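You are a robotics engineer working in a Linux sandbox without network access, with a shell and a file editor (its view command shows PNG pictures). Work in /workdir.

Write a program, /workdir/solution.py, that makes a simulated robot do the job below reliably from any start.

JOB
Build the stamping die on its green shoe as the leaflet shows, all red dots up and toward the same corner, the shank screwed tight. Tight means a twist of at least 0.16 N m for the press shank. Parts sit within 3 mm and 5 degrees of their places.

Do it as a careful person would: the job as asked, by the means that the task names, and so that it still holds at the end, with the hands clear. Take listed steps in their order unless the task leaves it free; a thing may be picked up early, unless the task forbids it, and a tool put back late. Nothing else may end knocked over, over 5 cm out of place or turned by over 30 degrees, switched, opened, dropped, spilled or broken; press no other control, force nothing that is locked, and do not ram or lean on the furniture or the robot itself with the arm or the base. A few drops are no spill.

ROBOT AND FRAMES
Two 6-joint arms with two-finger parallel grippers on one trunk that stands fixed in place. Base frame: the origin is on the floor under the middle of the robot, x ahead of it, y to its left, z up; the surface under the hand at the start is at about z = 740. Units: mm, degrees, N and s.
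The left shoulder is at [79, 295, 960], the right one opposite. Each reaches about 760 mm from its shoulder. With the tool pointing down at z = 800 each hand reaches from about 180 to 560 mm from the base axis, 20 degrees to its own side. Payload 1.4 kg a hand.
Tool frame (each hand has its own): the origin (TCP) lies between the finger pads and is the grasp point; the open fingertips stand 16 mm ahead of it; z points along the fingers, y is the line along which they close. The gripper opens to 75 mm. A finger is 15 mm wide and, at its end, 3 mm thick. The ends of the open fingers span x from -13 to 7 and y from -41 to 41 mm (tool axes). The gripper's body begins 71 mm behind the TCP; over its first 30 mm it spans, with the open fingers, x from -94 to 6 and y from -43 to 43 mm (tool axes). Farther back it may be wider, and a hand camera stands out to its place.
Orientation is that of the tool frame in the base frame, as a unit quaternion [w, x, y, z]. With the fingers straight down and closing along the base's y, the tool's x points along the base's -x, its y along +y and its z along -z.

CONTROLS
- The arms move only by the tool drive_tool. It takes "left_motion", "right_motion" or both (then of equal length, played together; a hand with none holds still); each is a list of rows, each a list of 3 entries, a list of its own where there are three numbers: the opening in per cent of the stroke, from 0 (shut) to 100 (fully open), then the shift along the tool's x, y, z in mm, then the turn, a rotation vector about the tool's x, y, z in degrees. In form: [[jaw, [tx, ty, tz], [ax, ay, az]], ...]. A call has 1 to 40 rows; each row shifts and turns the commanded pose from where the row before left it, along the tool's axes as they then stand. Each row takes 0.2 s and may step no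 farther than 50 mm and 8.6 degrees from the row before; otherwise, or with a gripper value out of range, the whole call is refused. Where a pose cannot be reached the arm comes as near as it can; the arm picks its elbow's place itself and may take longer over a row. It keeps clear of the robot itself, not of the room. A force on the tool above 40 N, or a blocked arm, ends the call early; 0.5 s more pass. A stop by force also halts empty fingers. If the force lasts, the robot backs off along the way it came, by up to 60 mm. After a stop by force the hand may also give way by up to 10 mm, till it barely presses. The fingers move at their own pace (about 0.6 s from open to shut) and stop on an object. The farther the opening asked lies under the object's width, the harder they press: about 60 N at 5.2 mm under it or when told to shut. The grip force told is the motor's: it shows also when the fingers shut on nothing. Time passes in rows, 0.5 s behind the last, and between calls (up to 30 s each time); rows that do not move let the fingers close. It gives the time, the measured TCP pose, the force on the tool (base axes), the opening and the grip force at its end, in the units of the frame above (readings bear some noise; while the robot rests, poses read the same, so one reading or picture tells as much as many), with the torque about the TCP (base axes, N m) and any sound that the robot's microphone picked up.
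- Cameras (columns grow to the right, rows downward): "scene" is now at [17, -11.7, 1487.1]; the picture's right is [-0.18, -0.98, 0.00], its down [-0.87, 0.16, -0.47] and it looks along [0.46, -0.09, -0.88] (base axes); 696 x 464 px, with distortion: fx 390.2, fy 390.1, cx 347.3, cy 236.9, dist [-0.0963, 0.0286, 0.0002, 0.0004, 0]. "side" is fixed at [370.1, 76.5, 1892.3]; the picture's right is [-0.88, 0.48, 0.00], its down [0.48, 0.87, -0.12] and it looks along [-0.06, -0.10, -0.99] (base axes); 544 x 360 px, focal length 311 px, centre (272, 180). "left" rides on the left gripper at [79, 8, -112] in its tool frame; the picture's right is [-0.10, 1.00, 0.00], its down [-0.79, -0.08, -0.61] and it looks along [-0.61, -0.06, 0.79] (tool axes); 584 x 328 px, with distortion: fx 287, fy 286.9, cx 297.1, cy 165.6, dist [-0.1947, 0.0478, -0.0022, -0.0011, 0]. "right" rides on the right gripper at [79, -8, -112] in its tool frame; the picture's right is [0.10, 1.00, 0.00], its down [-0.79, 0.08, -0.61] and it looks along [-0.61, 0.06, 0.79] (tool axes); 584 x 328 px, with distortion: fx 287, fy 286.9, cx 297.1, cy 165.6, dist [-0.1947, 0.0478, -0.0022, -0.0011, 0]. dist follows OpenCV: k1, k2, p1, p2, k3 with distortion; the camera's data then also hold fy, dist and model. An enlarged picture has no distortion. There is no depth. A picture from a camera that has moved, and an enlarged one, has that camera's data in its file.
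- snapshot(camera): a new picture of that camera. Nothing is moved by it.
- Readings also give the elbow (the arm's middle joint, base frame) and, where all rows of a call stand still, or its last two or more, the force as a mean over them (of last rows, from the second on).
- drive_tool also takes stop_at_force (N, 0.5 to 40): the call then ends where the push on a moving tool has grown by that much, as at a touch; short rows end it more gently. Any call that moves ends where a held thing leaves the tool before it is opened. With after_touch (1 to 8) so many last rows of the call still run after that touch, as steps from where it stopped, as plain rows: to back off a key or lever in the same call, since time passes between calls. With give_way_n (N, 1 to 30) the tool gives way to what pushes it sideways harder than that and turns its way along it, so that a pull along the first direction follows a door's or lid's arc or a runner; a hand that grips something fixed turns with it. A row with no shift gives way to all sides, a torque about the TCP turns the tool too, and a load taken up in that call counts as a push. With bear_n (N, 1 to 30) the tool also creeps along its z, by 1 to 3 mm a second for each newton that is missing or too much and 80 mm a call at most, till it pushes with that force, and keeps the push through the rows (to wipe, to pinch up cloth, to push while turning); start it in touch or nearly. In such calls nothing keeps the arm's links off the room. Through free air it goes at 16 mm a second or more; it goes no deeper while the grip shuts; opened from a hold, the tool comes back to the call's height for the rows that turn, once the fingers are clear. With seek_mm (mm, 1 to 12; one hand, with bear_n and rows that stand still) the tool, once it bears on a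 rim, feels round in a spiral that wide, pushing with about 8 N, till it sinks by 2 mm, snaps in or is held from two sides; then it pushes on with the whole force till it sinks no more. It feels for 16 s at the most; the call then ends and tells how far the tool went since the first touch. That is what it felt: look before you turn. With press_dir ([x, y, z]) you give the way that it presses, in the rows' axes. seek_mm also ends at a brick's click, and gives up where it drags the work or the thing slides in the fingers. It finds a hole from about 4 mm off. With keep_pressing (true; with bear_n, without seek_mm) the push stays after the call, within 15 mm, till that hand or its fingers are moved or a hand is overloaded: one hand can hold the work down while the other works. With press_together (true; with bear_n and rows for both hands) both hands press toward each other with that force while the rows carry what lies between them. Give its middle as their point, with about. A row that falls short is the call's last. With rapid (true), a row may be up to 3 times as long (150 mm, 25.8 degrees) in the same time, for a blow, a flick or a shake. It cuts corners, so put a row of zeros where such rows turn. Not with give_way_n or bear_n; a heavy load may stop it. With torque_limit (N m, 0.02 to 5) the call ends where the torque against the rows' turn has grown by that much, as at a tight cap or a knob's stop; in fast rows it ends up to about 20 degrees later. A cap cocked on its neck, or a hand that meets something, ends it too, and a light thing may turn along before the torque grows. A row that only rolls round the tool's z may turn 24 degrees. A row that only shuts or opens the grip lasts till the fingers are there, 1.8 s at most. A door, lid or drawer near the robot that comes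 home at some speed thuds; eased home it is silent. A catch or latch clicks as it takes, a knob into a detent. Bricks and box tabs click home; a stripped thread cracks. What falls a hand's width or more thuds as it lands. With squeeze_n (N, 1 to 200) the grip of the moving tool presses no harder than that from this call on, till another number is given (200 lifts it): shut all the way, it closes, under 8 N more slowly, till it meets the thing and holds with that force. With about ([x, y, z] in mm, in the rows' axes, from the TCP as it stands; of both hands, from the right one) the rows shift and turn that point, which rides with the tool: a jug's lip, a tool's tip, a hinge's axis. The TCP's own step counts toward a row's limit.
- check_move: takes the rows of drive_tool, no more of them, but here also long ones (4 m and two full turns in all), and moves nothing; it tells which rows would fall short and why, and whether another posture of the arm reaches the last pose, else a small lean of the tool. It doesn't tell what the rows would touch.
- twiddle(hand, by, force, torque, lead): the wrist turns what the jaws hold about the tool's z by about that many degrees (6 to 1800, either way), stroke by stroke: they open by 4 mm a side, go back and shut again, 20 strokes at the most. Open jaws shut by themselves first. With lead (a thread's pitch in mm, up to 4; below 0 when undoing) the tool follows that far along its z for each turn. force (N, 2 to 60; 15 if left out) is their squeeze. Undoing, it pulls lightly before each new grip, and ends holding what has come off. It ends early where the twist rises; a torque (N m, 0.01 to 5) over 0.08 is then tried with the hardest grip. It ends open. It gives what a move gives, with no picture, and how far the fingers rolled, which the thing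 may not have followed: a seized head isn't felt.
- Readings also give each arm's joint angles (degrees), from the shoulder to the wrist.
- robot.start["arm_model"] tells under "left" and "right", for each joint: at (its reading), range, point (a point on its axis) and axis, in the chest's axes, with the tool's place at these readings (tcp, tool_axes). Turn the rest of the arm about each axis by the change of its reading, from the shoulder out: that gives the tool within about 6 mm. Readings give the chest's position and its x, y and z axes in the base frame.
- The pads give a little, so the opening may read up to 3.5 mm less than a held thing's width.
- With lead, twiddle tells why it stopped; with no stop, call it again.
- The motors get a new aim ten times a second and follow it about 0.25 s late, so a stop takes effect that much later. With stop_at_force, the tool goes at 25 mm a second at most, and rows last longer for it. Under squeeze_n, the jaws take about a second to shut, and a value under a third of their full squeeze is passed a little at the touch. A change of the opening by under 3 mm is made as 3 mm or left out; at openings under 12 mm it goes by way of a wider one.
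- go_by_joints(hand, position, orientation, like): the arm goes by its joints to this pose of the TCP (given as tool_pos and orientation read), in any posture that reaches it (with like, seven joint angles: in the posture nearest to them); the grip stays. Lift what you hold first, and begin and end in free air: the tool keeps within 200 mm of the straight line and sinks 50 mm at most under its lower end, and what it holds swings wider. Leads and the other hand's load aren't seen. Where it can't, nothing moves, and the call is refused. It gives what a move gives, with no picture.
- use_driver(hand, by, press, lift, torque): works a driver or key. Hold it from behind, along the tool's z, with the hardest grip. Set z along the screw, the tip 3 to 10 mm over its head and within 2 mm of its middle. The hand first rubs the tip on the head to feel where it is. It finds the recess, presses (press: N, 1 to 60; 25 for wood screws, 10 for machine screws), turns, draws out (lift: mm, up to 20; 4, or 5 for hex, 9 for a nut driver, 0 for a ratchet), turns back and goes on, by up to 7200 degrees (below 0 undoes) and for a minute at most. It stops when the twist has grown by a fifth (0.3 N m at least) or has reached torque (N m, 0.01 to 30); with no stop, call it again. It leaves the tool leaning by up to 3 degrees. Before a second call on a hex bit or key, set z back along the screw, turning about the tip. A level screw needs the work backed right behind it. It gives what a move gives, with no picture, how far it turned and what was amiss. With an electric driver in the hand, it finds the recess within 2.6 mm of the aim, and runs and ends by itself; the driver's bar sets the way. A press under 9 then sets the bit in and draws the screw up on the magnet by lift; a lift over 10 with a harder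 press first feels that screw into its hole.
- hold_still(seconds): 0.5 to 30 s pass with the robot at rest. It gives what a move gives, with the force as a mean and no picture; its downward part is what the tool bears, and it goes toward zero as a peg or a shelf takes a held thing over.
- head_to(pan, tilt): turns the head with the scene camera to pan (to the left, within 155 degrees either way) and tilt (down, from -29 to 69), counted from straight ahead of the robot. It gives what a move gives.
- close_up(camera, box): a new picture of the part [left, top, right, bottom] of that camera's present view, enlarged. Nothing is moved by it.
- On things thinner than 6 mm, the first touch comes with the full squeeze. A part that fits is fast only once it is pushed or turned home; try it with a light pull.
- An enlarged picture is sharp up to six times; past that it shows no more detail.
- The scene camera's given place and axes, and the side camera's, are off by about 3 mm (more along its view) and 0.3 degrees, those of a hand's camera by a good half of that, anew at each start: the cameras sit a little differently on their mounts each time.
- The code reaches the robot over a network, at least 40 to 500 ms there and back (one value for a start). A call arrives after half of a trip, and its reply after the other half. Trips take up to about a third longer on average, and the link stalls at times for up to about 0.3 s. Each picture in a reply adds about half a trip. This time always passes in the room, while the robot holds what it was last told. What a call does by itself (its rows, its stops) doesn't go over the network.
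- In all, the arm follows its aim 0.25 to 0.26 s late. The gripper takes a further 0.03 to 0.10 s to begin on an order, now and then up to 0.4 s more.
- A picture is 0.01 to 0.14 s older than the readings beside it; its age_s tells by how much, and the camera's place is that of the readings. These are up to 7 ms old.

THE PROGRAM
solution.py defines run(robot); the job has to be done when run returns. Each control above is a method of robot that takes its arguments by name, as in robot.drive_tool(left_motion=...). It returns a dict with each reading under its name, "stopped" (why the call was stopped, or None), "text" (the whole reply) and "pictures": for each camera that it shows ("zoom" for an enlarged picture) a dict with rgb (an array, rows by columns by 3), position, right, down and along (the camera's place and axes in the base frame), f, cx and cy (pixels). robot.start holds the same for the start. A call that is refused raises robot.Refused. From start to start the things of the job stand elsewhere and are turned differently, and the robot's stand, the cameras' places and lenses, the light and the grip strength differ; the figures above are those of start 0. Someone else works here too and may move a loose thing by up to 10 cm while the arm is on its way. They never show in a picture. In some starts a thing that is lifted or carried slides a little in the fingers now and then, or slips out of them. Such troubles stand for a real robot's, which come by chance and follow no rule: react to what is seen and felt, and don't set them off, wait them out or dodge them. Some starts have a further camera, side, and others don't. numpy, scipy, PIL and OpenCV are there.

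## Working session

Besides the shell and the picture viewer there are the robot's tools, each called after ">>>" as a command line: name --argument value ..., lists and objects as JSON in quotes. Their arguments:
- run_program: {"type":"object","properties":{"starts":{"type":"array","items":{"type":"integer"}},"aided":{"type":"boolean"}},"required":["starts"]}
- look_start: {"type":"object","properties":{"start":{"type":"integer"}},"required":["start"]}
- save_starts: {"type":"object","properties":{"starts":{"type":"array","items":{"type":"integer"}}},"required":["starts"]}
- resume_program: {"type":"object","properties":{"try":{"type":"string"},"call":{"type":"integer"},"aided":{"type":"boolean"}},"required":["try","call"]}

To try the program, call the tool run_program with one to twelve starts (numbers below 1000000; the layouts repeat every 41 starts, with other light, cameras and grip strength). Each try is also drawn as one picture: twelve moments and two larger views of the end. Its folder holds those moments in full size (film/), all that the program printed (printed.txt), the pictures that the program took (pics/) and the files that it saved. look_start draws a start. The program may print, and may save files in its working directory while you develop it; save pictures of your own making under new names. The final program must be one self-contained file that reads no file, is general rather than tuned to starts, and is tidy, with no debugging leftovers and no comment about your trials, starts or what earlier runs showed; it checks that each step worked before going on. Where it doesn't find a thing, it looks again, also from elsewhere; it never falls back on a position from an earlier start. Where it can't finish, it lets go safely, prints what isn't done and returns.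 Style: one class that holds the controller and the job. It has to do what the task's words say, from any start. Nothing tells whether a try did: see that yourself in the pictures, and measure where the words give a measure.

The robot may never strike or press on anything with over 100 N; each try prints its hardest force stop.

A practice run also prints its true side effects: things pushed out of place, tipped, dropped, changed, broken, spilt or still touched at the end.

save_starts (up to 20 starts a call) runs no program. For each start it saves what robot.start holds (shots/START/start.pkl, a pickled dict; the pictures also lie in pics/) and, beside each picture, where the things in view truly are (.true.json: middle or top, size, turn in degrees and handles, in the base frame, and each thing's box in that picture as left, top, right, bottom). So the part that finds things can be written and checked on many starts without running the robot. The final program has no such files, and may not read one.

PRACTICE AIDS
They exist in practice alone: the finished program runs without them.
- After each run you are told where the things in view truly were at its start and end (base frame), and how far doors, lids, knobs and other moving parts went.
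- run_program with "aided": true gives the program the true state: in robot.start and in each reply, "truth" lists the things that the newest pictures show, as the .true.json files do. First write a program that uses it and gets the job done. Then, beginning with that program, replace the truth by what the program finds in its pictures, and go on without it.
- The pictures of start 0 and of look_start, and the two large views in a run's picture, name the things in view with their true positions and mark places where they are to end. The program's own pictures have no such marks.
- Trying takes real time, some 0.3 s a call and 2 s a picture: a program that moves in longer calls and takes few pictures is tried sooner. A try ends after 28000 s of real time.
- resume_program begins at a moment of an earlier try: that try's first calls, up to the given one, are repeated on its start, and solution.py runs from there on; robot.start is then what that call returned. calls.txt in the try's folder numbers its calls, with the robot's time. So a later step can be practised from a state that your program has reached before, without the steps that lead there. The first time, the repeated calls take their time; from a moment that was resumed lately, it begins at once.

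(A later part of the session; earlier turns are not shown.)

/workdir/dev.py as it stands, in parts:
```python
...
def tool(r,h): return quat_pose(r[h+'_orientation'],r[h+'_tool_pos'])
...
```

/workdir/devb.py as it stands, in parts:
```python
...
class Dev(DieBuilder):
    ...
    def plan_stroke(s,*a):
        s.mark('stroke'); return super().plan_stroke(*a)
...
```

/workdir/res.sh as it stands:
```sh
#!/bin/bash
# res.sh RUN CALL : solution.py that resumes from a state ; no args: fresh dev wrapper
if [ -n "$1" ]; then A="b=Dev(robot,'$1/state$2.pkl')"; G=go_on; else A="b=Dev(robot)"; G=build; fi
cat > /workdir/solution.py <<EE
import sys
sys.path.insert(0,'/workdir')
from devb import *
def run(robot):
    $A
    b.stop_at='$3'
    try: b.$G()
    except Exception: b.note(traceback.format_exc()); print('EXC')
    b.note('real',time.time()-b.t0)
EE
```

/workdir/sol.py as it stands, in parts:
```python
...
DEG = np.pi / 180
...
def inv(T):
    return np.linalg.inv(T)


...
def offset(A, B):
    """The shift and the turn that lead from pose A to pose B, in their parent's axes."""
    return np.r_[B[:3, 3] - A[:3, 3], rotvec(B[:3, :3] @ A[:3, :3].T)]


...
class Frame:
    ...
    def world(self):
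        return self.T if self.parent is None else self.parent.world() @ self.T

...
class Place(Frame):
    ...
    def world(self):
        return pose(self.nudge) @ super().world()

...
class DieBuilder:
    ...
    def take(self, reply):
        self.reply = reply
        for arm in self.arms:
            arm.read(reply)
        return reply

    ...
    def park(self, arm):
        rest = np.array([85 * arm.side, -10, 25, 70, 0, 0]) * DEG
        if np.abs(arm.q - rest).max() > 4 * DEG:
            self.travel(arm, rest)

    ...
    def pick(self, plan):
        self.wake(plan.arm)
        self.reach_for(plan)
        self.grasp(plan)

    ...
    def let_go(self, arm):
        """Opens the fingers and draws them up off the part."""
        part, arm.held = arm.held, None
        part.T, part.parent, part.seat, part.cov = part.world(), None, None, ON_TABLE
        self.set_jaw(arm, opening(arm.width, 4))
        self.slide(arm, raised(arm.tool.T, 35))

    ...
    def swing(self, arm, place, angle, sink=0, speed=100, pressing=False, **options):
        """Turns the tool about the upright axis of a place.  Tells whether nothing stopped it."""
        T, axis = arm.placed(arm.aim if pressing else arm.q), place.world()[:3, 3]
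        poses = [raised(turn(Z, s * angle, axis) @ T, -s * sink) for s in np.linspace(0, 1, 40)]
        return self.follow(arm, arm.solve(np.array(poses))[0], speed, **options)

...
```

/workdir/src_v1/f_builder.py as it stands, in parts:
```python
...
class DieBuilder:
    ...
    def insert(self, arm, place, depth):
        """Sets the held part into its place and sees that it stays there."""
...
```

>>> run_program --starts '[125,126,128,48,134,136,96,98,59,60,41,103]'

```text
start 125: the program ran to its end; ended at 843 s after 600 calls; force stops 0; side effects: none; picture: runs/051_start125/film.png
truly, at the start (base frame, mm): die shoe middle [283.0, -262.0, 756.0], turned -3.0 degrees; die insert middle [455.0, 19.0, 750.0], turned 57.0 degrees; guide pillar middle [405.0, -393.0, 802.0], turned -88.0 degrees; strip guide middle [456.0, -170.0, 747.0], turned -47.0 degrees; die spring middle [419.0, -252.0, 756.0], turned 98.0 degrees; guide pillar middle [407.0, -443.0, 802.0], turned -88.0 degrees; strip guide middle [488.0, -255.0, 747.0], turned -153.0 degrees; die spring middle [272.0, -590.0, 756.0], turned 138.0 degrees; stripper plate middle [226.0, 124.0, 744.0], turned -86.0 degrees; punch plate middle [348.0, 217.0, 746.0], turned -79.0 degrees; round punch middle [410.0, -493.0, 775.0], turned -88.0 degrees; square punch middle [541.0, -627.0, 769.0], turned -87.0 degrees; top plate middle [305.0, -92.0, 749.0], turned 29.0 degrees; press shank middle [577.0, -455.0, 753.0], turned 38.0 degrees; shank rest middle [330.0, -540.0, 745.0], turned -90.0 degrees; tool block middle [409.0, -468.0, 755.0], turned -88.0 degrees
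truly, at the end (base frame, mm): die shoe middle [283.0, -262.0, 756.0], turned -3.0 degrees; die insert middle [282.0, -261.0, 764.0], turned -3.0 degrees; guide pillar middle [340.0, -265.0, 802.0], turned -3.0 degrees; strip guide middle [281.0, -290.0, 771.0], turned 177.0 degrees; die spring middle [340.0, -265.0, 802.0], turned 4.0 degrees; guide pillar middle [224.0, -258.0, 802.0], turned 74.0 degrees; strip guide middle [285.0, -233.0, 771.0], turned 177.0 degrees; die spring middle [224.0, -257.0, 802.0], turned -166.0 degrees; stripper plate middle [282.0, -261.0, 782.0], turned -3.0 degrees; punch plate middle [282.0, -261.0, 824.0], turned -4.0 degrees; round punch middle [266.0, -260.0, 811.0], turned 146.0 degrees; square punch middle [294.0, -262.0, 810.0], turned -4.0 degrees; top plate middle [282.0, -261.0, 839.0], turned -4.0 degrees; press shank middle [282.0, -261.0, 865.0], turned 103.0 degrees; shank rest middle [331.0, -541.0, 745.0], turned -90.0 degrees; tool block middle [409.0, -468.0, 755.0], turned -88.0 degrees
Setback: the guide isn't where it was.
The die is built.

start 126: the program ran to its end; ended at 838 s after 542 calls; force stops 0; side effects: none; picture: runs/051_start126/film.png
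truly, at the start (base frame, mm): die shoe middle [434.0, -140.0, 756.0], turned 100.0 degrees; die insert middle [365.0, -388.0, 750.0], turned 96.0 degrees; guide pillar middle [443.0, -451.0, 802.0], turned -92.0 degrees; strip guide middle [494.0, -292.0, 747.0], turned 128.0 degrees; die spring middle [386.0, -312.0, 756.0], turned -150.0 degrees; guide pillar middle [441.0, -501.0, 802.0], turned -92.0 degrees; strip guide middle [254.0, -204.0, 747.0], turned -46.0 degrees; die spring middle [627.0, -519.0, 756.0], turned -80.0 degrees; stripper plate middle [269.0, -49.0, 744.0], turned 104.0 degrees; punch plate middle [360.0, 58.0, 746.0], turned -91.0 degrees; round punch middle [440.0, -551.0, 775.0], turned -92.0 degrees; square punch middle [310.0, -327.0, 769.0], turned -100.0 degrees; top plate middle [461.0, 105.0, 749.0], turned 112.0 degrees; press shank middle [374.0, -670.0, 753.0], turned 53.0 degrees; shank rest middle [330.0, -590.0, 745.0], turned -90.0 degrees; tool block middle [441.0, -526.0, 755.0], turned -92.0 degrees
truly, at the end (base frame, mm): die shoe middle [433.0, -140.0, 756.0], turned 100.0 degrees; die insert middle [434.0, -140.0, 764.0], turned 99.0 degrees; guide pillar middle [424.0, -83.0, 802.0], turned 97.0 degrees; strip guide middle [404.0, -145.0, 771.0], turned 100.0 degrees; die spring middle [442.0, -198.0, 802.0], turned -51.0 degrees; guide pillar middle [442.0, -197.0, 802.0], turned 99.0 degrees; strip guide middle [462.0, -135.0, 771.0], turned -81.0 degrees; die spring middle [425.0, -83.0, 802.0], turned 48.0 degrees; stripper plate middle [434.0, -140.0, 782.0], turned 99.0 degrees; punch plate middle [433.0, -140.0, 824.0], turned 98.0 degrees; square punch middle [432.0, -128.0, 810.0], turned 99.0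 degrees; top plate middle [433.0, -140.0, 839.0], turned 99.0 degrees; press shank middle [433.0, -140.0, 865.0], turned -3.0 degrees; shank rest middle [330.0, -591.0, 745.0], turned -90.0 degrees; tool block middle [441.0, -526.0, 755.0], turned -92.0 degrees
The die is built.

start 128: the program ran to its end; ended at 830 s after 583 calls; force stops 0; side effects: none; picture: runs/051_start128/film.png
truly, at the start (base frame, mm): die shoe middle [426.0, -267.0, 756.0], turned 96.0 degrees; die insert middle [308.0, -137.0, 750.0], turned -25.0 degrees; guide pillar middle [544.0, -499.0, 802.0], turned -92.0 degrees; strip guide middle [268.0, -484.0, 747.0], turned 136.0 degrees; die spring middle [359.0, -507.0, 756.0], turned -180.0 degrees; guide pillar middle [542.0, -549.0, 802.0], turned -92.0 degrees; strip guide middle [235.0, -292.0, 747.0], turned 66.0 degrees; die spring middle [357.0, -658.0, 756.0], turned 115.0 degrees; stripper plate middle [308.0, 50.0, 744.0], turned 34.0 degrees; punch plate middle [439.0, -40.0, 746.0], turned 94.0 degrees; round punch middle [541.0, -599.0, 775.0], turned -92.0 degrees; square punch middle [353.0, -425.0, 769.0], turned 158.0 degrees; top plate middle [552.0, 72.0, 749.0], turned -108.0 degrees; press shank middle [465.0, -405.0, 753.0], turned -30.0 degrees; shank rest middle [380.0, -590.0, 745.0], turned -90.0 degrees
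truly, at the end (base frame, mm): die shoe middle [426.0, -267.0, 756.0], turned 96.0 degrees; die insert middle [427.0, -268.0, 764.0], turned 95.0 degrees; guide pillar middle [432.0, -325.0, 802.0], turned 152.0 degrees; strip guide middle [455.0, -264.0, 771.0], turned -85.0 degrees; die spring middle [421.0, -210.0, 802.0], turned -84.0 degrees; guide pillar middle [421.0, -210.0, 802.0], turned 46.0 degrees; strip guide middle [398.0, -270.0, 771.0], turned 95.0 degrees; die spring middle [432.0, -325.0, 802.0], turned -148.0 degrees; stripper plate middle [426.0, -267.0, 782.0], turned 95.0 degrees; punch plate middle [426.0, -267.0, 824.0], turned 95.0 degrees; round punch middle [428.0, -283.0, 810.0], turned -176.0 degrees; square punch middle [426.0, -255.0, 810.0], turned -85.0 degrees; top plate middle [427.0, -267.0, 839.0], turned 96.0 degrees; press shank middle [427.0, -267.0, 865.0], turned -85.0 degrees; shank rest middle [383.0, -593.0, 745.0], turned -90.0 degrees
Setback: the guide isn't where it was.
The die is built.

start 48: the program ran to its end; ended at 878 s after 552 calls; force stops 0; side effects: none; picture: runs/051_start48/film.png
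truly, at the start (base frame, mm): die shoe middle [353.0, -205.0, 756.0], turned -87.0 degrees; die insert middle [246.0, -172.0, 750.0], turned 166.0 degrees; guide pillar middle [495.0, -390.0, 802.0], turned -92.0 degrees; strip guide middle [450.0, -130.0, 747.0], turned -64.0 degrees; die spring middle [340.0, -643.0, 756.0], turned -123.0 degrees; guide pillar middle [494.0, -440.0, 802.0], turned -92.0 degrees; strip guide middle [218.0, -76.0, 747.0], turned -177.0 degrees; die spring middle [380.0, -329.0, 756.0], turned -9.0 degrees; stripper plate middle [247.0, 102.0, 744.0], turned 101.0 degrees; punch plate middle [361.0, 111.0, 746.0], turned -89.0 degrees; round punch middle [492.0, -490.0, 775.0], turned -92.0 degrees; square punch middle [502.0, -239.0, 769.0], turned -53.0 degrees; top plate middle [472.0, 17.0, 749.0], turned -105.0 degrees; press shank middle [317.0, -352.0, 753.0], turned -84.0 degrees; tool block middle [493.0, -465.0, 755.0], turned -92.0 degrees; shank rest middle [330.0, -540.0, 745.0], turned -90.0 degrees
truly, at the end (base frame, mm): die shoe middle [353.0, -205.0, 756.0], turned -87.0 degrees; die insert middle [352.0, -205.0, 764.0], turned -87.0 degrees; guide pillar middle [356.0, -263.0, 802.0], turned -91.0 degrees; strip guide middle [323.0, -206.0, 771.0], turned -87.0 degrees; die spring middle [356.0, -262.0, 802.0], turned 152.0 degrees; guide pillar middle [349.0, -147.0, 802.0], turned -76.0 degrees; strip guide middle [381.0, -204.0, 771.0], turned -87.0 degrees; die spring middle [349.0, -147.0, 802.0], turned -81.0 degrees; stripper plate middle [352.0, -205.0, 782.0], turned -86.0 degrees; punch plate middle [352.0, -205.0, 824.0], turned -87.0 degrees; round punch middle [352.0, -189.0, 810.0], turned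 33.0 degrees; square punch middle [353.0, -217.0, 810.0], turned -87.0 degrees; top plate middle [352.0, -205.0, 839.0], turned -86.0 degrees; press shank middle [352.0, -205.0, 865.0], turned -41.0 degrees; shank rest middle [331.0, -540.0, 745.0], turned -90.0 degrees
The die is built.

start 134: the program ran to its end; ended at 836 s after 585 calls; force stops 0; side effects: none; picture: runs/051_start134/film.png
truly, at the start (base frame, mm): die shoe middle [467.0, -161.0, 756.0], turned -176.0 degrees; die insert middle [481.0, -26.0, 750.0], turned -100.0 degrees; guide pillar middle [555.0, -460.0, 802.0], turned -85.0 degrees; strip guide middle [605.0, -98.0, 747.0], turned 128.0 degrees; die spring middle [553.0, -289.0, 756.0], turned -102.0 degrees; guide pillar middle [560.0, -509.0, 802.0], turned -85.0 degrees; strip guide middle [467.0, -363.0, 747.0], turned -39.0 degrees; die spring middle [420.0, -289.0, 756.0], turned -64.0 degrees; stripper plate middle [387.0, 159.0, 744.0], turned -125.0 degrees; punch plate middle [502.0, 117.0, 746.0], turned -89.0 degrees; round punch middle [564.0, -559.0, 775.0], turned -85.0 degrees; square punch middle [474.0, -465.0, 769.0], turned -75.0 degrees; top plate middle [610.0, 56.0, 749.0], turned 70.0 degrees; press shank middle [667.0, -538.0, 753.0], turned -83.0 degrees; shank rest middle [480.0, -540.0, 745.0], turned -90.0 degrees; tool block middle [562.0, -534.0, 755.0], turned -85.0 degrees
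truly, at the end (base frame, mm): die shoe middle [467.0, -161.0, 756.0], turned -176.0 degrees; die insert middle [467.0, -161.0, 764.0], turned -176.0 degrees; guide pillar middle [525.0, -156.0, 802.0], turned -74.0 degrees; strip guide middle [470.0, -189.0, 771.0], turned -176.0 degrees; die spring middle [525.0, -156.0, 802.0], turned -69.0 degrees; guide pillar middle [409.0, -164.0, 802.0], turned -87.0 degrees; strip guide middle [465.0, -132.0, 771.0], turned 4.0 degrees; die spring middle [410.0, -164.0, 802.0], turned -152.0 degrees; stripper plate middle [468.0, -160.0, 782.0], turned -176.0 degrees; punch plate middle [467.0, -160.0, 824.0], turned -177.0 degrees; round punch middle [483.0, -160.0, 810.0], turned -27.0 degrees; square punch middle [455.0, -161.0, 810.0], turned 4.0 degrees; top plate middle [467.0, -160.0, 839.0], turned 4.0 degrees; press shank middle [467.0, -160.0, 865.0], turned -99.0 degrees
The die is built.

start 136: the program ran to its end; ended at 862 s after 605 calls; force stops 0; side effects: none; picture: runs/051_start136/film.png
truly, at the start (base frame, mm): die shoe middle [451.0, -103.0, 756.0], turned -122.0 degrees; die insert middle [206.0, -158.0, 750.0], turned -64.0 degrees; guide pillar middle [469.0, -249.0, 802.0], turned -96.0 degrees; strip guide middle [324.0, -203.0, 747.0], turned 62.0 degrees; die spring middle [290.0, -109.0, 756.0], turned -108.0 degrees; guide pillar middle [464.0, -299.0, 802.0], turned -96.0 degrees; strip guide middle [347.0, 46.0, 747.0], turned -92.0 degrees; die spring middle [180.0, -254.0, 756.0], turned -78.0 degrees; stripper plate middle [229.0, 289.0, 744.0], turned -125.0 degrees; punch plate middle [222.0, 68.0, 746.0], turned 69.0 degrees; round punch middle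 [459.0, -349.0, 775.0], turned -96.0 degrees; square punch middle [642.0, -316.0, 769.0], turned 42.0 degrees; top plate middle [446.0, 143.0, 749.0], turned -88.0 degrees; press shank middle [533.0, -497.0, 753.0], turned -74.0 degrees; shank rest middle [330.0, -390.0, 745.0], turned -90.0 degrees; tool block middle [462.0, -324.0, 755.0], turned -96.0 degrees
truly, at the end (base frame, mm): die shoe middle [451.0, -103.0, 756.0], turned -122.0 degrees; die insert middle [451.0, -103.0, 764.0], turned -122.0 degrees; guide pillar middle [483.0, -54.0, 802.0], turned -123.0 degrees; strip guide middle [427.0, -87.0, 771.0], turned -122.0 degrees; die spring middle [483.0, -54.0, 802.0], turned -129.0 degrees; guide pillar middle [420.0, -151.0, 802.0], turned -75.0 degrees; strip guide middle [475.0, -118.0, 771.0], turned -122.0 degrees; die spring middle [419.0, -151.0, 802.0], turned 27.0 degrees; stripper plate middle [451.0, -103.0, 782.0], turned -123.0 degrees; punch plate middle [451.0, -103.0, 824.0], turned -123.0 degrees; round punch middle [460.0, -89.0, 810.0], turned 117.0 degrees; square punch middle [445.0, -113.0, 810.0], turned 57.0 degrees; top plate middle [451.0, -103.0, 839.0], turned -123.0 degrees; press shank middle [451.0, -103.0, 865.0], turned -88.0 degrees; shank rest middle [331.0, -392.0, 745.0], turned -90.0 degrees
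Setback: the spring isn't where it was.
Setback: the spring isn't where it was.
The die is built.

start 96: the program ran to its end; ended at 903 s after 605 calls; force stops 0; side effects: none; picture: runs/051_start96/film.png
truly, at the start (base frame, mm): die shoe middle [264.0, -346.0, 756.0], turned -12.0 degrees; die insert middle [334.0, -187.0, 750.0], turned -162.0 degrees; guide pillar middle [430.0, -414.0, 802.0], turned -93.0 degrees; strip guide middle [461.0, -176.0, 747.0], turned -15.0 degrees; die spring middle [549.0, -496.0, 756.0], turned -13.0 degrees; guide pillar middle [428.0, -464.0, 802.0], turned -93.0 degrees; strip guide middle [214.0, -15.0, 747.0], turned -168.0 degrees; die spring middle [288.0, -572.0, 756.0], turned 43.0 degrees; stripper plate middle [297.0, -75.0, 744.0], turned 0.0 degrees; punch plate middle [225.0, 161.0, 746.0], turned -110.0 degrees; round punch middle [425.0, -514.0, 775.0], turned -93.0 degrees; square punch middle [624.0, -547.0, 769.0], turned -161.0 degrees; top plate middle [597.0, 137.0, 749.0], turned -49.0 degrees; press shank middle [199.0, -497.0, 753.0], turned 130.0 degrees; shank rest middle [330.0, -490.0, 745.0], turned -90.0 degrees; tool block middle [427.0, -489.0, 755.0], turned -93.0 degrees
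truly, at the end (base frame, mm): die shoe middle [264.0, -346.0, 756.0], turned -12.0 degrees; die insert middle [264.0, -345.0, 764.0], turned -12.0 degrees; guide pillar middle [320.0, -358.0, 802.0], turned -11.0 degrees; strip guide middle [257.0, -374.0, 771.0], turned 168.0 degrees; die spring middle [207.0, -333.0, 802.0], turned 64.0 degrees; guide pillar middle [207.0, -333.0, 802.0], turned -88.0 degrees; strip guide middle [270.0, -318.0, 771.0], turned -12.0 degrees; die spring middle [320.0, -359.0, 802.0], turned 31.0 degrees; stripper plate middle [263.0, -346.0, 782.0], turned -12.0 degrees; punch plate middle [263.0, -346.0, 824.0], turned -13.0 degrees; round punch middle [248.0, -342.0, 810.0], turned 121.0 degrees; square punch middle [275.0, -348.0, 810.0], turned 167.0 degrees; top plate middle [263.0, -346.0, 839.0], turned -13.0 degrees; press shank middle [263.0, -346.0, 865.0], turned 42.0 degrees; shank rest middle [331.0, -489.0, 745.0], turned -90.0 degrees; tool block middle [426.0, -489.0, 755.0], turned -93.0 degrees
The die is built.

start 98: the program ran to its end; ended at 1262 s after 658 calls; force stops 0; side effects: none; picture: runs/051_start98/film.png
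truly, at the start (base frame, mm): die shoe middle [537.0, -174.0, 756.0], turned -87.0 degrees; die insert middle [374.0, -107.0, 750.0], turned -175.0 degrees; guide pillar middle [495.0, -331.0, 802.0], turned -89.0 degrees; strip guide middle [495.0, 0.0, 747.0], turned -132.0 degrees; die spring middle [389.0, -299.0, 756.0], turned 21.0 degrees; guide pillar middle [496.0, -381.0, 802.0], turned -89.0 degrees; strip guide middle [297.0, -76.0, 747.0], turned -118.0 degrees; die spring middle [596.0, -345.0, 756.0], turned 104.0 degrees; stripper plate middle [340.0, 56.0, 744.0], turned -103.0 degrees; punch plate middle [386.0, 233.0, 746.0], turned 55.0 degrees; round punch middle [497.0, -431.0, 775.0], turned -89.0 degrees; square punch middle [453.0, -334.0, 769.0], turned -172.0 degrees; top plate middle [533.0, 182.0, 749.0], turned -101.0 degrees; press shank middle [679.0, -327.0, 753.0], turned 15.0 degrees; shank rest middle [430.0, -440.0, 745.0], turned -90.0 degrees; tool block middle [497.0, -406.0, 755.0], turned -89.0 degrees
truly, at the end (base frame, mm): die shoe middle [537.0, -174.0, 756.0], turned -87.0 degrees; die insert middle [538.0, -175.0, 764.0], turned -87.0 degrees; guide pillar middle [534.0, -116.0, 802.0], turned 104.0 degrees; strip guide middle [567.0, -172.0, 771.0], turned -87.0 degrees; die spring middle [534.0, -116.0, 802.0], turned -98.0 degrees; guide pillar middle [540.0, -232.0, 802.0], turned -87.0 degrees; strip guide middle [508.0, -176.0, 771.0], turned 94.0 degrees; die spring middle [541.0, -232.0, 802.0], turned -99.0 degrees; stripper plate middle [537.0, -174.0, 782.0], turned -87.0 degrees; punch plate middle [537.0, -174.0, 824.0], turned -87.0 degrees; round punch middle [536.0, -158.0, 810.0], turned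 93.0 degrees; square punch middle [538.0, -186.0, 810.0], turned 93.0 degrees; top plate middle [537.0, -174.0, 839.0], turned 94.0 degrees; press shank middle [537.0, -174.0, 865.0], turned -168.0 degrees; shank rest middle [431.0, -442.0, 745.0], turned -90.0 degrees
Setback: the spring isn't where it was.
The die is built.

start 59: the program ran to its end; ended at 869 s after 570 calls; force stops 0; side effects: none; picture: runs/051_start59/film.png
truly, at the start (base frame, mm): die shoe middle [397.0, -183.0, 756.0], turned 16.0 degrees; die insert middle [491.0, 164.0, 750.0], turned 136.0 degrees; guide pillar middle [460.0, -438.0, 802.0], turned -82.0 degrees; strip guide middle [262.0, -328.0, 747.0], turned 142.0 degrees; die spring middle [548.0, -286.0, 756.0], turned -155.0 degrees; guide pillar middle [467.0, -487.0, 802.0], turned -82.0 degrees; strip guide middle [397.0, -339.0, 747.0], turned 77.0 degrees; die spring middle [305.0, -464.0, 756.0], turned 2.0 degrees; stripper plate middle [308.0, 27.0, 744.0], turned -102.0 degrees; punch plate middle [450.0, -9.0, 746.0], turned -93.0 degrees; round punch middle [474.0, -537.0, 775.0], turned -82.0 degrees; square punch middle [591.0, -392.0, 769.0], turned 4.0 degrees; top plate middle [553.0, -76.0, 749.0], turned 80.0 degrees; press shank middle [336.0, -383.0, 753.0], turned 47.0 degrees; shank rest middle [380.0, -540.0, 745.0], turned -90.0 degrees; tool block middle [470.0, -512.0, 755.0], turned -82.0 degrees
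truly, at the end (base frame, mm): die shoe middle [397.0, -183.0, 756.0], turned 16.0 degrees; die insert middle [397.0, -184.0, 764.0], turned 16.0 degrees; guide pillar middle [341.0, -199.0, 802.0], turned -108.0 degrees; strip guide middle [389.0, -155.0, 771.0], turned -164.0 degrees; die spring middle [453.0, -168.0, 802.0], turned 57.0 degrees; guide pillar middle [453.0, -168.0, 802.0], turned -151.0 degrees; strip guide middle [406.0, -211.0, 771.0], turned 16.0 degrees; die spring middle [341.0, -198.0, 802.0], turned 16.0 degrees; stripper plate middle [397.0, -184.0, 782.0], turned 16.0 degrees; punch plate middle [397.0, -184.0, 824.0], turned 15.0 degrees; round punch middle [382.0, -188.0, 810.0], turned 150.0 degrees; square punch middle [409.0, -180.0, 810.0], turned 15.0 degrees; top plate middle [397.0, -184.0, 839.0], turned 15.0 degrees; press shank middle [397.0, -184.0, 865.0], turned -74.0 degrees; shank rest middle [381.0, -540.0, 745.0], turned -90.0 degrees
Setback: the insert isn't where it was.
The die is built.

start 60: the program ran to its end; ended at 895 s after 565 calls; force stops 0; side effects: none; picture: runs/051_start60/film.png
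truly, at the start (base frame, mm): die shoe middle [432.0, -212.0, 756.0], turned 28.0 degrees; die insert middle [416.0, -361.0, 750.0], turned -6.0 degrees; guide pillar middle [581.0, -438.0, 802.0], turned -92.0 degrees; strip guide middle [282.0, 169.0, 747.0], turned -62.0 degrees; die spring middle [566.0, -233.0, 756.0], turned -67.0 degrees; guide pillar middle [579.0, -488.0, 802.0], turned -92.0 degrees; strip guide middle [589.0, 166.0, 747.0], turned -53.0 degrees; die spring middle [375.0, -636.0, 756.0], turned 134.0 degrees; stripper plate middle [393.0, -28.0, 744.0], turned -100.0 degrees; punch plate middle [452.0, 201.0, 746.0], turned 88.0 degrees; round punch middle [577.0, -538.0, 775.0], turned -92.0 degrees; square punch middle [618.0, -205.0, 769.0], turned -173.0 degrees; top plate middle [577.0, 10.0, 749.0], turned 85.0 degrees; press shank middle [478.0, -475.0, 753.0], turned 47.0 degrees; shank rest middle [430.0, -540.0, 745.0], turned -90.0 degrees; tool block middle [578.0, -513.0, 755.0], turned -92.0 degrees
truly, at the end (base frame, mm): die shoe middle [432.0, -212.0, 756.0], turned 28.0 degrees; die insert middle [432.0, -212.0, 764.0], turned 28.0 degrees; guide pillar middle [381.0, -238.0, 802.0], turned 120.0 degrees; strip guide middle [446.0, -237.0, 771.0], turned 28.0 degrees; die spring middle [485.0, -185.0, 802.0], turned -41.0 degrees; guide pillar middle [484.0, -185.0, 802.0], turned 13.0 degrees; strip guide middle [419.0, -186.0, 771.0], turned -152.0 degrees; die spring middle [381.0, -238.0, 802.0], turned 146.0 degrees; stripper plate middle [433.0, -211.0, 782.0], turned 28.0 degrees; punch plate middle [433.0, -212.0, 824.0], turned 26.0 degrees; round punch middle [419.0, -219.0, 810.0], turned -109.0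 degrees; square punch middle [443.0, -206.0, 810.0], turned -154.0 degrees; top plate middle [433.0, -212.0, 839.0], turned 27.0 degrees; press shank middle [433.0, -212.0, 865.0], turned -100.0 degrees; shank rest middle [432.0, -541.0, 745.0], turned -90.0 degrees
The die is built.

start 41: the program ran to its end; ended at 895 s after 581 calls; force stops 0; side effects: none; picture: runs/051_start41/film.png
truly, at the start (base frame, mm): die shoe middle [306.0, -85.0, 756.0], turned 54.0 degrees; die insert middle [354.0, 97.0, 750.0], turned 30.0 degrees; guide pillar middle [561.0, -239.0, 802.0], turned -103.0 degrees; strip guide middle [252.0, 52.0, 747.0], turned 18.0 degrees; die spring middle [451.0, -140.0, 756.0], turned 105.0 degrees; guide pillar middle [550.0, -288.0, 802.0], turned -103.0 degrees; strip guide middle [446.0, -66.0, 747.0], turned 59.0 degrees; die spring middle [389.0, -240.0, 756.0], turned 155.0 degrees; stripper plate middle [265.0, 204.0, 744.0], turned 96.0 degrees; punch plate middle [475.0, 334.0, 746.0], turned 6.0 degrees; round punch middle [539.0, -337.0, 775.0], turned -103.0 degrees; square punch middle [292.0, -362.0, 769.0], turned -162.0 degrees; top plate middle [463.0, 106.0, 749.0], turned -76.0 degrees; press shank middle [427.0, -509.0, 753.0], turned -123.0 degrees; shank rest middle [380.0, -390.0, 745.0], turned -90.0 degrees; tool block middle [544.0, -312.0, 755.0], turned -103.0 degrees
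truly, at the end (base frame, mm): die shoe middle [306.0, -85.0, 756.0], turned 54.0 degrees; die insert middle [306.0, -86.0, 764.0], turned 54.0 degrees; guide pillar middle [340.0, -39.0, 802.0], turned 98.0 degrees; strip guide middle [282.0, -69.0, 771.0], turned 54.0 degrees; die spring middle [341.0, -39.0, 802.0], turned -77.0 degrees; guide pillar middle [272.0, -132.0, 802.0], turned 132.0 degrees; strip guide middle [329.0, -102.0, 771.0], turned 54.0 degrees; die spring middle [272.0, -132.0, 802.0], turned 89.0 degrees; stripper plate middle [306.0, -86.0, 782.0], turned 54.0 degrees; punch plate middle [306.0, -86.0, 824.0], turned 53.0 degrees; round punch middle [297.0, -98.0, 810.0], turned 113.0 degrees; square punch middle [313.0, -76.0, 810.0], turned -127.0 degrees; top plate middle [306.0, -86.0, 839.0], turned -126.0 degrees; press shank middle [306.0, -86.0, 865.0], turned -15.0 degrees; shank rest middle [382.0, -389.0, 745.0], turned -90.0 degrees
Setback: the stripper slipped out of the fingers.
The die is built.

start 103: the program ran to its end; ended at 973 s after 545 calls; force stops 0; side effects: none; picture: runs/051_start103/film.png
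truly, at the start (base frame, mm): die shoe middle [465.0, -211.0, 756.0], turned -84.0 degrees; die insert middle [580.0, -218.0, 750.0], turned 8.0 degrees; guide pillar middle [591.0, -371.0, 802.0], turned -112.0 degrees; strip guide middle [452.0, -354.0, 747.0], turned -68.0 degrees; die spring middle [563.0, -129.0, 756.0], turned 93.0 degrees; guide pillar middle [573.0, -417.0, 802.0], turned -112.0 degrees; strip guide middle [340.0, 74.0, 747.0], turned -164.0 degrees; die spring middle [628.0, -614.0, 756.0], turned 96.0 degrees; stripper plate middle [370.0, 207.0, 744.0], turned -84.0 degrees; punch plate middle [556.0, 58.0, 746.0], turned -44.0 degrees; round punch middle [554.0, -463.0, 775.0], turned -112.0 degrees; square punch middle [315.0, -481.0, 769.0], turned -34.0 degrees; top plate middle [335.0, -98.0, 749.0], turned 82.0 degrees; press shank middle [418.0, -682.0, 753.0], turned -47.0 degrees; shank rest middle [430.0, -540.0, 745.0], turned -90.0 degrees; tool block middle [563.0, -440.0, 755.0], turned -112.0 degrees
truly, at the end (base frame, mm): die shoe middle [465.0, -211.0, 756.0], turned -84.0 degrees; die insert middle [465.0, -210.0, 764.0], turned -85.0 degrees; guide pillar middle [470.0, -268.0, 802.0], turned 16.0 degrees; strip guide middle [493.0, -207.0, 771.0], turned -85.0 degrees; die spring middle [460.0, -152.0, 802.0], turned 126.0 degrees; guide pillar middle [460.0, -153.0, 802.0], turned 140.0 degrees; strip guide middle [435.0, -214.0, 771.0], turned 95.0 degrees; die spring middle [470.0, -268.0, 802.0], turned 39.0 degrees; stripper plate middle [465.0, -210.0, 782.0], turned -85.0 degrees; punch plate middle [465.0, -210.0, 824.0], turned -86.0 degrees; round punch middle [464.0, -194.0, 810.0], turned -70.0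 degrees; square punch middle [466.0, -222.0, 810.0], turned -86.0 degrees; top plate middle [465.0, -210.0, 839.0], turned -85.0 degrees; press shank middle [465.0, -210.0, 865.0], turned -17.0 degrees; shank rest middle [430.0, -540.0, 745.0], turned -90.0 degrees
Setback: the pillar slid in the fingers.
The die is built.
```

```bash
cd /workdir && cp -r src src_v7; python3 lg.py runs/051_start126 | grep -A1 'round punch' | cut -c1-200; for s in 125 126 128 48 134 136 96 98 59 60 41 103; do echo -n "$s: "; awk '/MARK straighten/{exit} {a[NR]=$0} END{for(i=NR;i>NR-12;i--) if (a[i] ~ /  \. r/ && a[i] ~ /gap 2[2-6]\./) {print a[i]; exit}}' runs/051_start$s/log.txt | sed 's/.*Tz/Tz/' | cut -c1-150; done
```

```text
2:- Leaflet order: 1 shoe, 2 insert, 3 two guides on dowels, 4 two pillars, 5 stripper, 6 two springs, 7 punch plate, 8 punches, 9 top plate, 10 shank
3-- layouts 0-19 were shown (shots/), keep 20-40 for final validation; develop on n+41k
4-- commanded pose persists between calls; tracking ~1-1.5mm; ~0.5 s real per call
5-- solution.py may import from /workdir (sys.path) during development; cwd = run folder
--
375.6 #261 round punch 1.2 W (1.4,0d,z51) (1.7,0d,z53) (1.1,1d,z51) (0.8,0d,z52) (1.0,1d,z46) (0.8,2d,z0) (0.5,0d,z1)
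415.9 #291 square punch 0.7 (2.1,1d,z51) (1.1,1d,z50) (2.8,1d,z53) (2.3,0d,z52) (0.5,1d,z43) (0.4,0d,z-0) (0.8,1d,z0)
125: Tz -0.08 gap 25.80 60.50 stopped in row 12 (right hand): the torque grew by the amount asked; the commanded pose is now the measured one
126: Tz -0.05 gap 25.80 54.70 stopped in row 11 (right hand): the torque grew by the amount asked; the commanded pose is now the measured one
128: Tz -0.01 gap 25.80 58.40 stopped in row 11 (right hand): the torque grew by the amount asked; the commanded pose is now the measured one
48: Tz 0.04 gap 25.70 58.00 stopped in row 12 (right hand): the torque grew by the amount asked; the commanded pose is now the measured one
134: Tz -0.06 gap 25.80 57.50 stopped in row 11 (right hand): the torque grew by the amount asked; the commanded pose is now the measured one
136: Tz -0.01 gap 26.00 54.40 stopped in row 11 (right hand): the torque grew by the amount asked; the commanded pose is now the measured one
96: Tz 0.01 gap 25.80 56.00 stopped in row 9 (right hand): the torque grew by the amount asked; the commanded pose is now the measured one
98: Tz -0.06 gap 26.00 51.70 stopped in row 11 (right hand): the torque grew by the amount asked; the commanded pose is now the measured one
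59: Tz -0.09 gap 25.80 50.50 stopped in row 13 (right hand): the torque grew by the amount asked; the commanded pose is now the measured one
60: Tz -0.03 gap 25.90 58.00 stopped in row 12 (right hand): the torque grew by the amount asked; the commanded pose is now the measured one
41: Tz -0.11 gap 26.10 60.00 stopped in row 12 (right hand): the torque grew by the amount asked; the commanded pose is now the measured one
103: Tz -0.03 gap 26.20 51.80 stopped in row 10 (right hand): the torque grew by the amount asked; the commanded pose is now the measured one
```

View /workdir/runs/051_start126/film.png

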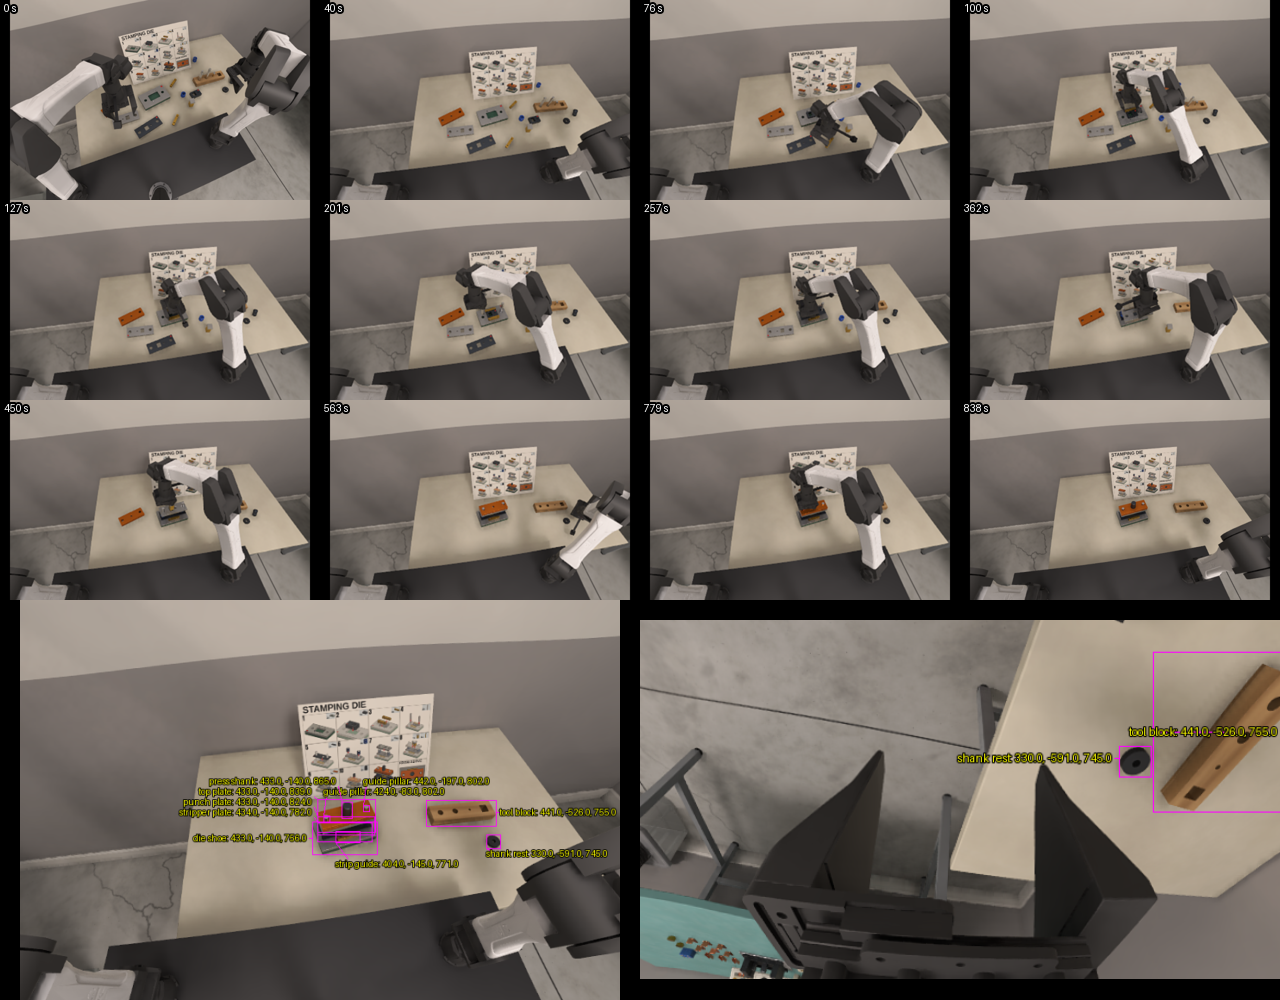

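```bash
cd /workdir; T=$(grep -m1 'MARK straighten' runs/051_start126/log.txt | awk '{print $1}'); python3 lg.py runs/051_start126 $(python3 -c "print($T-42)") $T 200 | grep -v -e ' hold ' -e ' look '; grep -m1 'MARK straighten' runs/051_start126/log.txt; grep 'plan stroke' runs/051_start*/log.txt | awk '{print $1,$5,$6,$7}' | sed 's/runs.051_start//; s/.log.txt://' | tr '\n' ';'
```

```text
 748.9 . r 1 miss [-0.3 1.1 1.1 | -0.1 0.3 0.6] F [-0.8, -0.9, -0.5] Tz 0.0 gap 36.90 0.00 
 755.4 . r 29 miss [0.2 0.5 -0.6 | 0.1 -0.2 -0.8] F [1.1, 1.1, 0.7] Tz 0.0 gap 36.90 0.00 
 757.7 . r 1 miss [0.3 0.1 1.3 | -0.1 -0.1 0.1] F [-0.4, -0.2, 0.4] Tz -0.0 gap 36.90 0.00 
 759.3 . r 1 miss [-0.9 -0.2 0.2 | 0.1 0.0 0.2] F [-0.5, -0.2, -0.7] Tz -0.0 gap 36.90 0.10 
 761.0 . r 1 miss [-0.1 -0.3 0.1 | 0.1 0.0 0.1] F [-1.1, -0.1, -0.2] Tz 0.0 gap 25.80 55.30 
 767.3 . r 29 miss [0.2 0.3 2.4 | -0.1 -0.5 10.8] F [-2.0, -1.2, -0.2] Tz -0.1 gap 25.80 54.90 stopped in row 27 (right hand): the torque grew by the amount asked; the commanded pose is now the measur
 767.3 error [0.3 -0.5 -0.5 | 1.0 0.8 -170.0]
 768.9 . r 1 miss [-0.1 -0.2 -0.3 | -0.0 0.0 0.1] F [-1.2, -0.2, -0.6] Tz -0.0 gap 36.90 0.00 
 775.2 . r 28 miss [-0.8 0.0 -1.3 | -0.1 0.2 -0.0] F [1.0, -0.7, -0.2] Tz 0.0 gap 36.90 0.00 
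 777.3 . r 1 miss [1.1 -0.1 0.8 | 0.3 0.1 0.5] F [-1.1, -0.2, -0.3] Tz -0.0 gap 36.90 0.00 
 778.9 . r 1 miss [-0.8 -0.6 -0.6 | -0.0 -0.0 -0.1] F [0.6, 0.3, -0.7] Tz 0.0 gap 36.90 0.00 
 780.4 . r 1 miss [1.0 1.5 0.9 | -0.0 -0.3 0.0] F [-1.2, 0.0, -0.3] Tz 0.0 gap 36.90 0.10 
 781.5 . r 1 miss [0.5 1.2 1.1 | -0.0 -0.2 0.0] F [1.0, 0.9, -0.4] Tz -0.1 gap 25.80 55.00 
 786.2 . r 30 miss [-0.4 0.2 1.1 | -0.3 0.3 29.9] F [0.5, 0.3, 0.2] Tz -0.1 gap 25.80 54.70 stopped in row 11 (right hand): the torque grew by the amount asked; the commanded pose is now the measured 
 786.2 error [0.3 0.3 -0.3 | -0.6 0.3 -7.4]
 788.3 . r 1 miss [-0.0 0.2 -0.1 | -0.0 -0.0 -0.0] F [0.0, 0.1, -0.2] Tz 0.0 gap 31.80 0.10 
 790.2 . r 6 miss [-0.4 -0.1 -1.2 | -0.1 0.1 -0.0] F [-1.7, -1.0, -1.2] Tz -0.0 gap 31.80 0.10 
 790.2 error [0.1 0.7 0.2 | -0.6 0.1 0.3]
 790.2 MARK straighten 510

 790.2 MARK straighten 510
103 1.37 180.00 0.31;125 1.37 180.00 0.38;126 1.37 180.00 0.08;128 1.37 180.00 0.31;134 1.37 180.00 0.11;136 1.41 180.00 0.15;41 1.37 180.00 0.09;48 1.37 180.00 0.28;59 1.37 180.00 0.37;60 1.38 180.00 0.40;96 1.43 180.00 7.64;98 2.35 135.00 15.29;
```

```bash
cd /workdir && cat > solution.py <<'EOF'
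import sys
sys.path.insert(0,'/workdir')
from devb import *
def run(robot):
    b=Dev(robot,'051_start126/state510.pkl')
    place=b.places[-1]; arm=b.right
    plan=b.plan_stroke(place,True)
    place.T = inv(place.parent.world()) @ plan.goal
    b.pick(plan)
    b.take(robot.hold_still(seconds=1)); t0=b.reply['right_wrist_torque'][2]
    T0=arm.tool.T
    for k in range(14):
        b.swing(arm,place,-1*DEG,0,12,pressing=True)
        r=b.take(robot.hold_still(seconds=0.6))
        print(k+1,'turned',round(offset(T0,arm.tool.T)[5]/DEG,1),'twist',round(r['right_wrist_torque'][2]-t0,2),r['right_wrist_force'])
        if r['right_wrist_torque'][2]-t0>0.21: break
    b.let_go(arm); b.park(arm)
EOF
```

```text
(no output)
```

>>> resume_program --try "051_start126" --call 510

```text
start 126: the program ran to its end; ended at 821 s after 17 calls; force stops 0; side effects: none; picture: runs/052_start126/film.png
truly, at the start (base frame, mm): die shoe middle [434.0, -140.0, 756.0], turned 100.0 degrees; die insert middle [365.0, -388.0, 750.0], turned 96.0 degrees; guide pillar middle [443.0, -451.0, 802.0], turned -92.0 degrees; strip guide middle [494.0, -292.0, 747.0], turned 128.0 degrees; die spring middle [386.0, -312.0, 756.0], turned -150.0 degrees; guide pillar middle [441.0, -501.0, 802.0], turned -92.0 degrees; strip guide middle [254.0, -204.0, 747.0], turned -46.0 degrees; die spring middle [627.0, -519.0, 756.0], turned -80.0 degrees; stripper plate middle [269.0, -49.0, 744.0], turned 104.0 degrees; punch plate middle [360.0, 58.0, 746.0], turned -91.0 degrees; round punch middle [440.0, -551.0, 775.0], turned -92.0 degrees; square punch middle [310.0, -327.0, 769.0], turned -100.0 degrees; top plate middle [461.0, 105.0, 749.0], turned 112.0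 degrees; press shank middle [374.0, -670.0, 753.0], turned 53.0 degrees; shank rest middle [330.0, -590.0, 745.0], turned -90.0 degrees; tool block middle [441.0, -526.0, 755.0], turned -92.0 degrees
truly, at the end (base frame, mm): die shoe middle [434.0, -140.0, 756.0], turned 100.0 degrees; die insert middle [434.0, -140.0, 764.0], turned 99.0 degrees; guide pillar middle [425.0, -82.0, 802.0], turned 97.0 degrees; strip guide middle [404.0, -144.0, 771.0], turned 100.0 degrees; die spring middle [441.0, -198.0, 802.0], turned -52.0 degrees; guide pillar middle [441.0, -197.0, 802.0], turned 98.0 degrees; strip guide middle [462.0, -135.0, 771.0], turned -81.0 degrees; die spring middle [425.0, -83.0, 802.0], turned 47.0 degrees; stripper plate middle [433.0, -140.0, 782.0], turned 98.0 degrees; punch plate middle [433.0, -140.0, 824.0], turned 97.0 degrees; square punch middle [432.0, -128.0, 810.0], turned 98.0 degrees; top plate middle [433.0, -140.0, 839.0], turned 96.0 degrees; press shank middle [433.0, -140.0, 865.0], turned -6.0 degrees; shank rest middle [330.0, -591.0, 745.0], turned -90.0 degrees; tool block middle [441.0, -526.0, 755.0], turned -92.0 degrees
1 turned -0.4 twist 0.14 [-0.6, -0.1, 2.3]
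2 turned -0.8 twist 0.18 [-1.5, -1.4, 2.2]
3 turned -1.5 twist 0.23 [-0.5, -0.6, 3.2]
```

```bash
cd /workdir; cat runs/0{39,43,45,50,51}_*/printed.txt | grep Setback | sort | uniq -c | sort -rn; ./res.sh
```

```text
     45 Setback: the spring isn't where it was.
     27 Setback: the spring can't be found.
     18 Setback: the punch plate can't be reached.
      8 Setback: there is no room for the hand.
      8 Setback: the punch plate slipped out of the fingers.
      7 Setback: the stripper slipped out of the fingers.
      7 Setback: the spring slipped out of the fingers.
      5 Setback: the guide isn't where it was.
      5 Setback: the arm can't get there.
      4 Setback: the top plate slipped out of the fingers.
      4 Setback: the shank slipped out of the fingers.
      3 Setback: the insert isn't where it was.
      2 Setback: the top plate isn't where it was.
      2 Setback: the top plate doesn't go in.
      2 Setback: the stripper isn't where it was.
      2 Setback: the pillar slid in the fingers.
      2 Setback: the hand met something at the shank.
      2 Setback: the guide slipped out of the fingers.
      2 Setback: the guide doesn't go down.
      1 Setback: the square punch slipped out of the fingers.
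      1 Setback: the spring doesn't go in.
      1 Setback: the shank slid in the fingers.
      1 Setback: the shank isn't where it was.
      1 Setback: the round punch doesn't go down.
      1 Setback: the pillar isn't down in its place.
      1 Setback: the insert slipped out of the fingers.
      1 Setback: the hand met something at the square punch.
      1 Setback: the guide lies on another face.
      1 Setback: out of reach.
```

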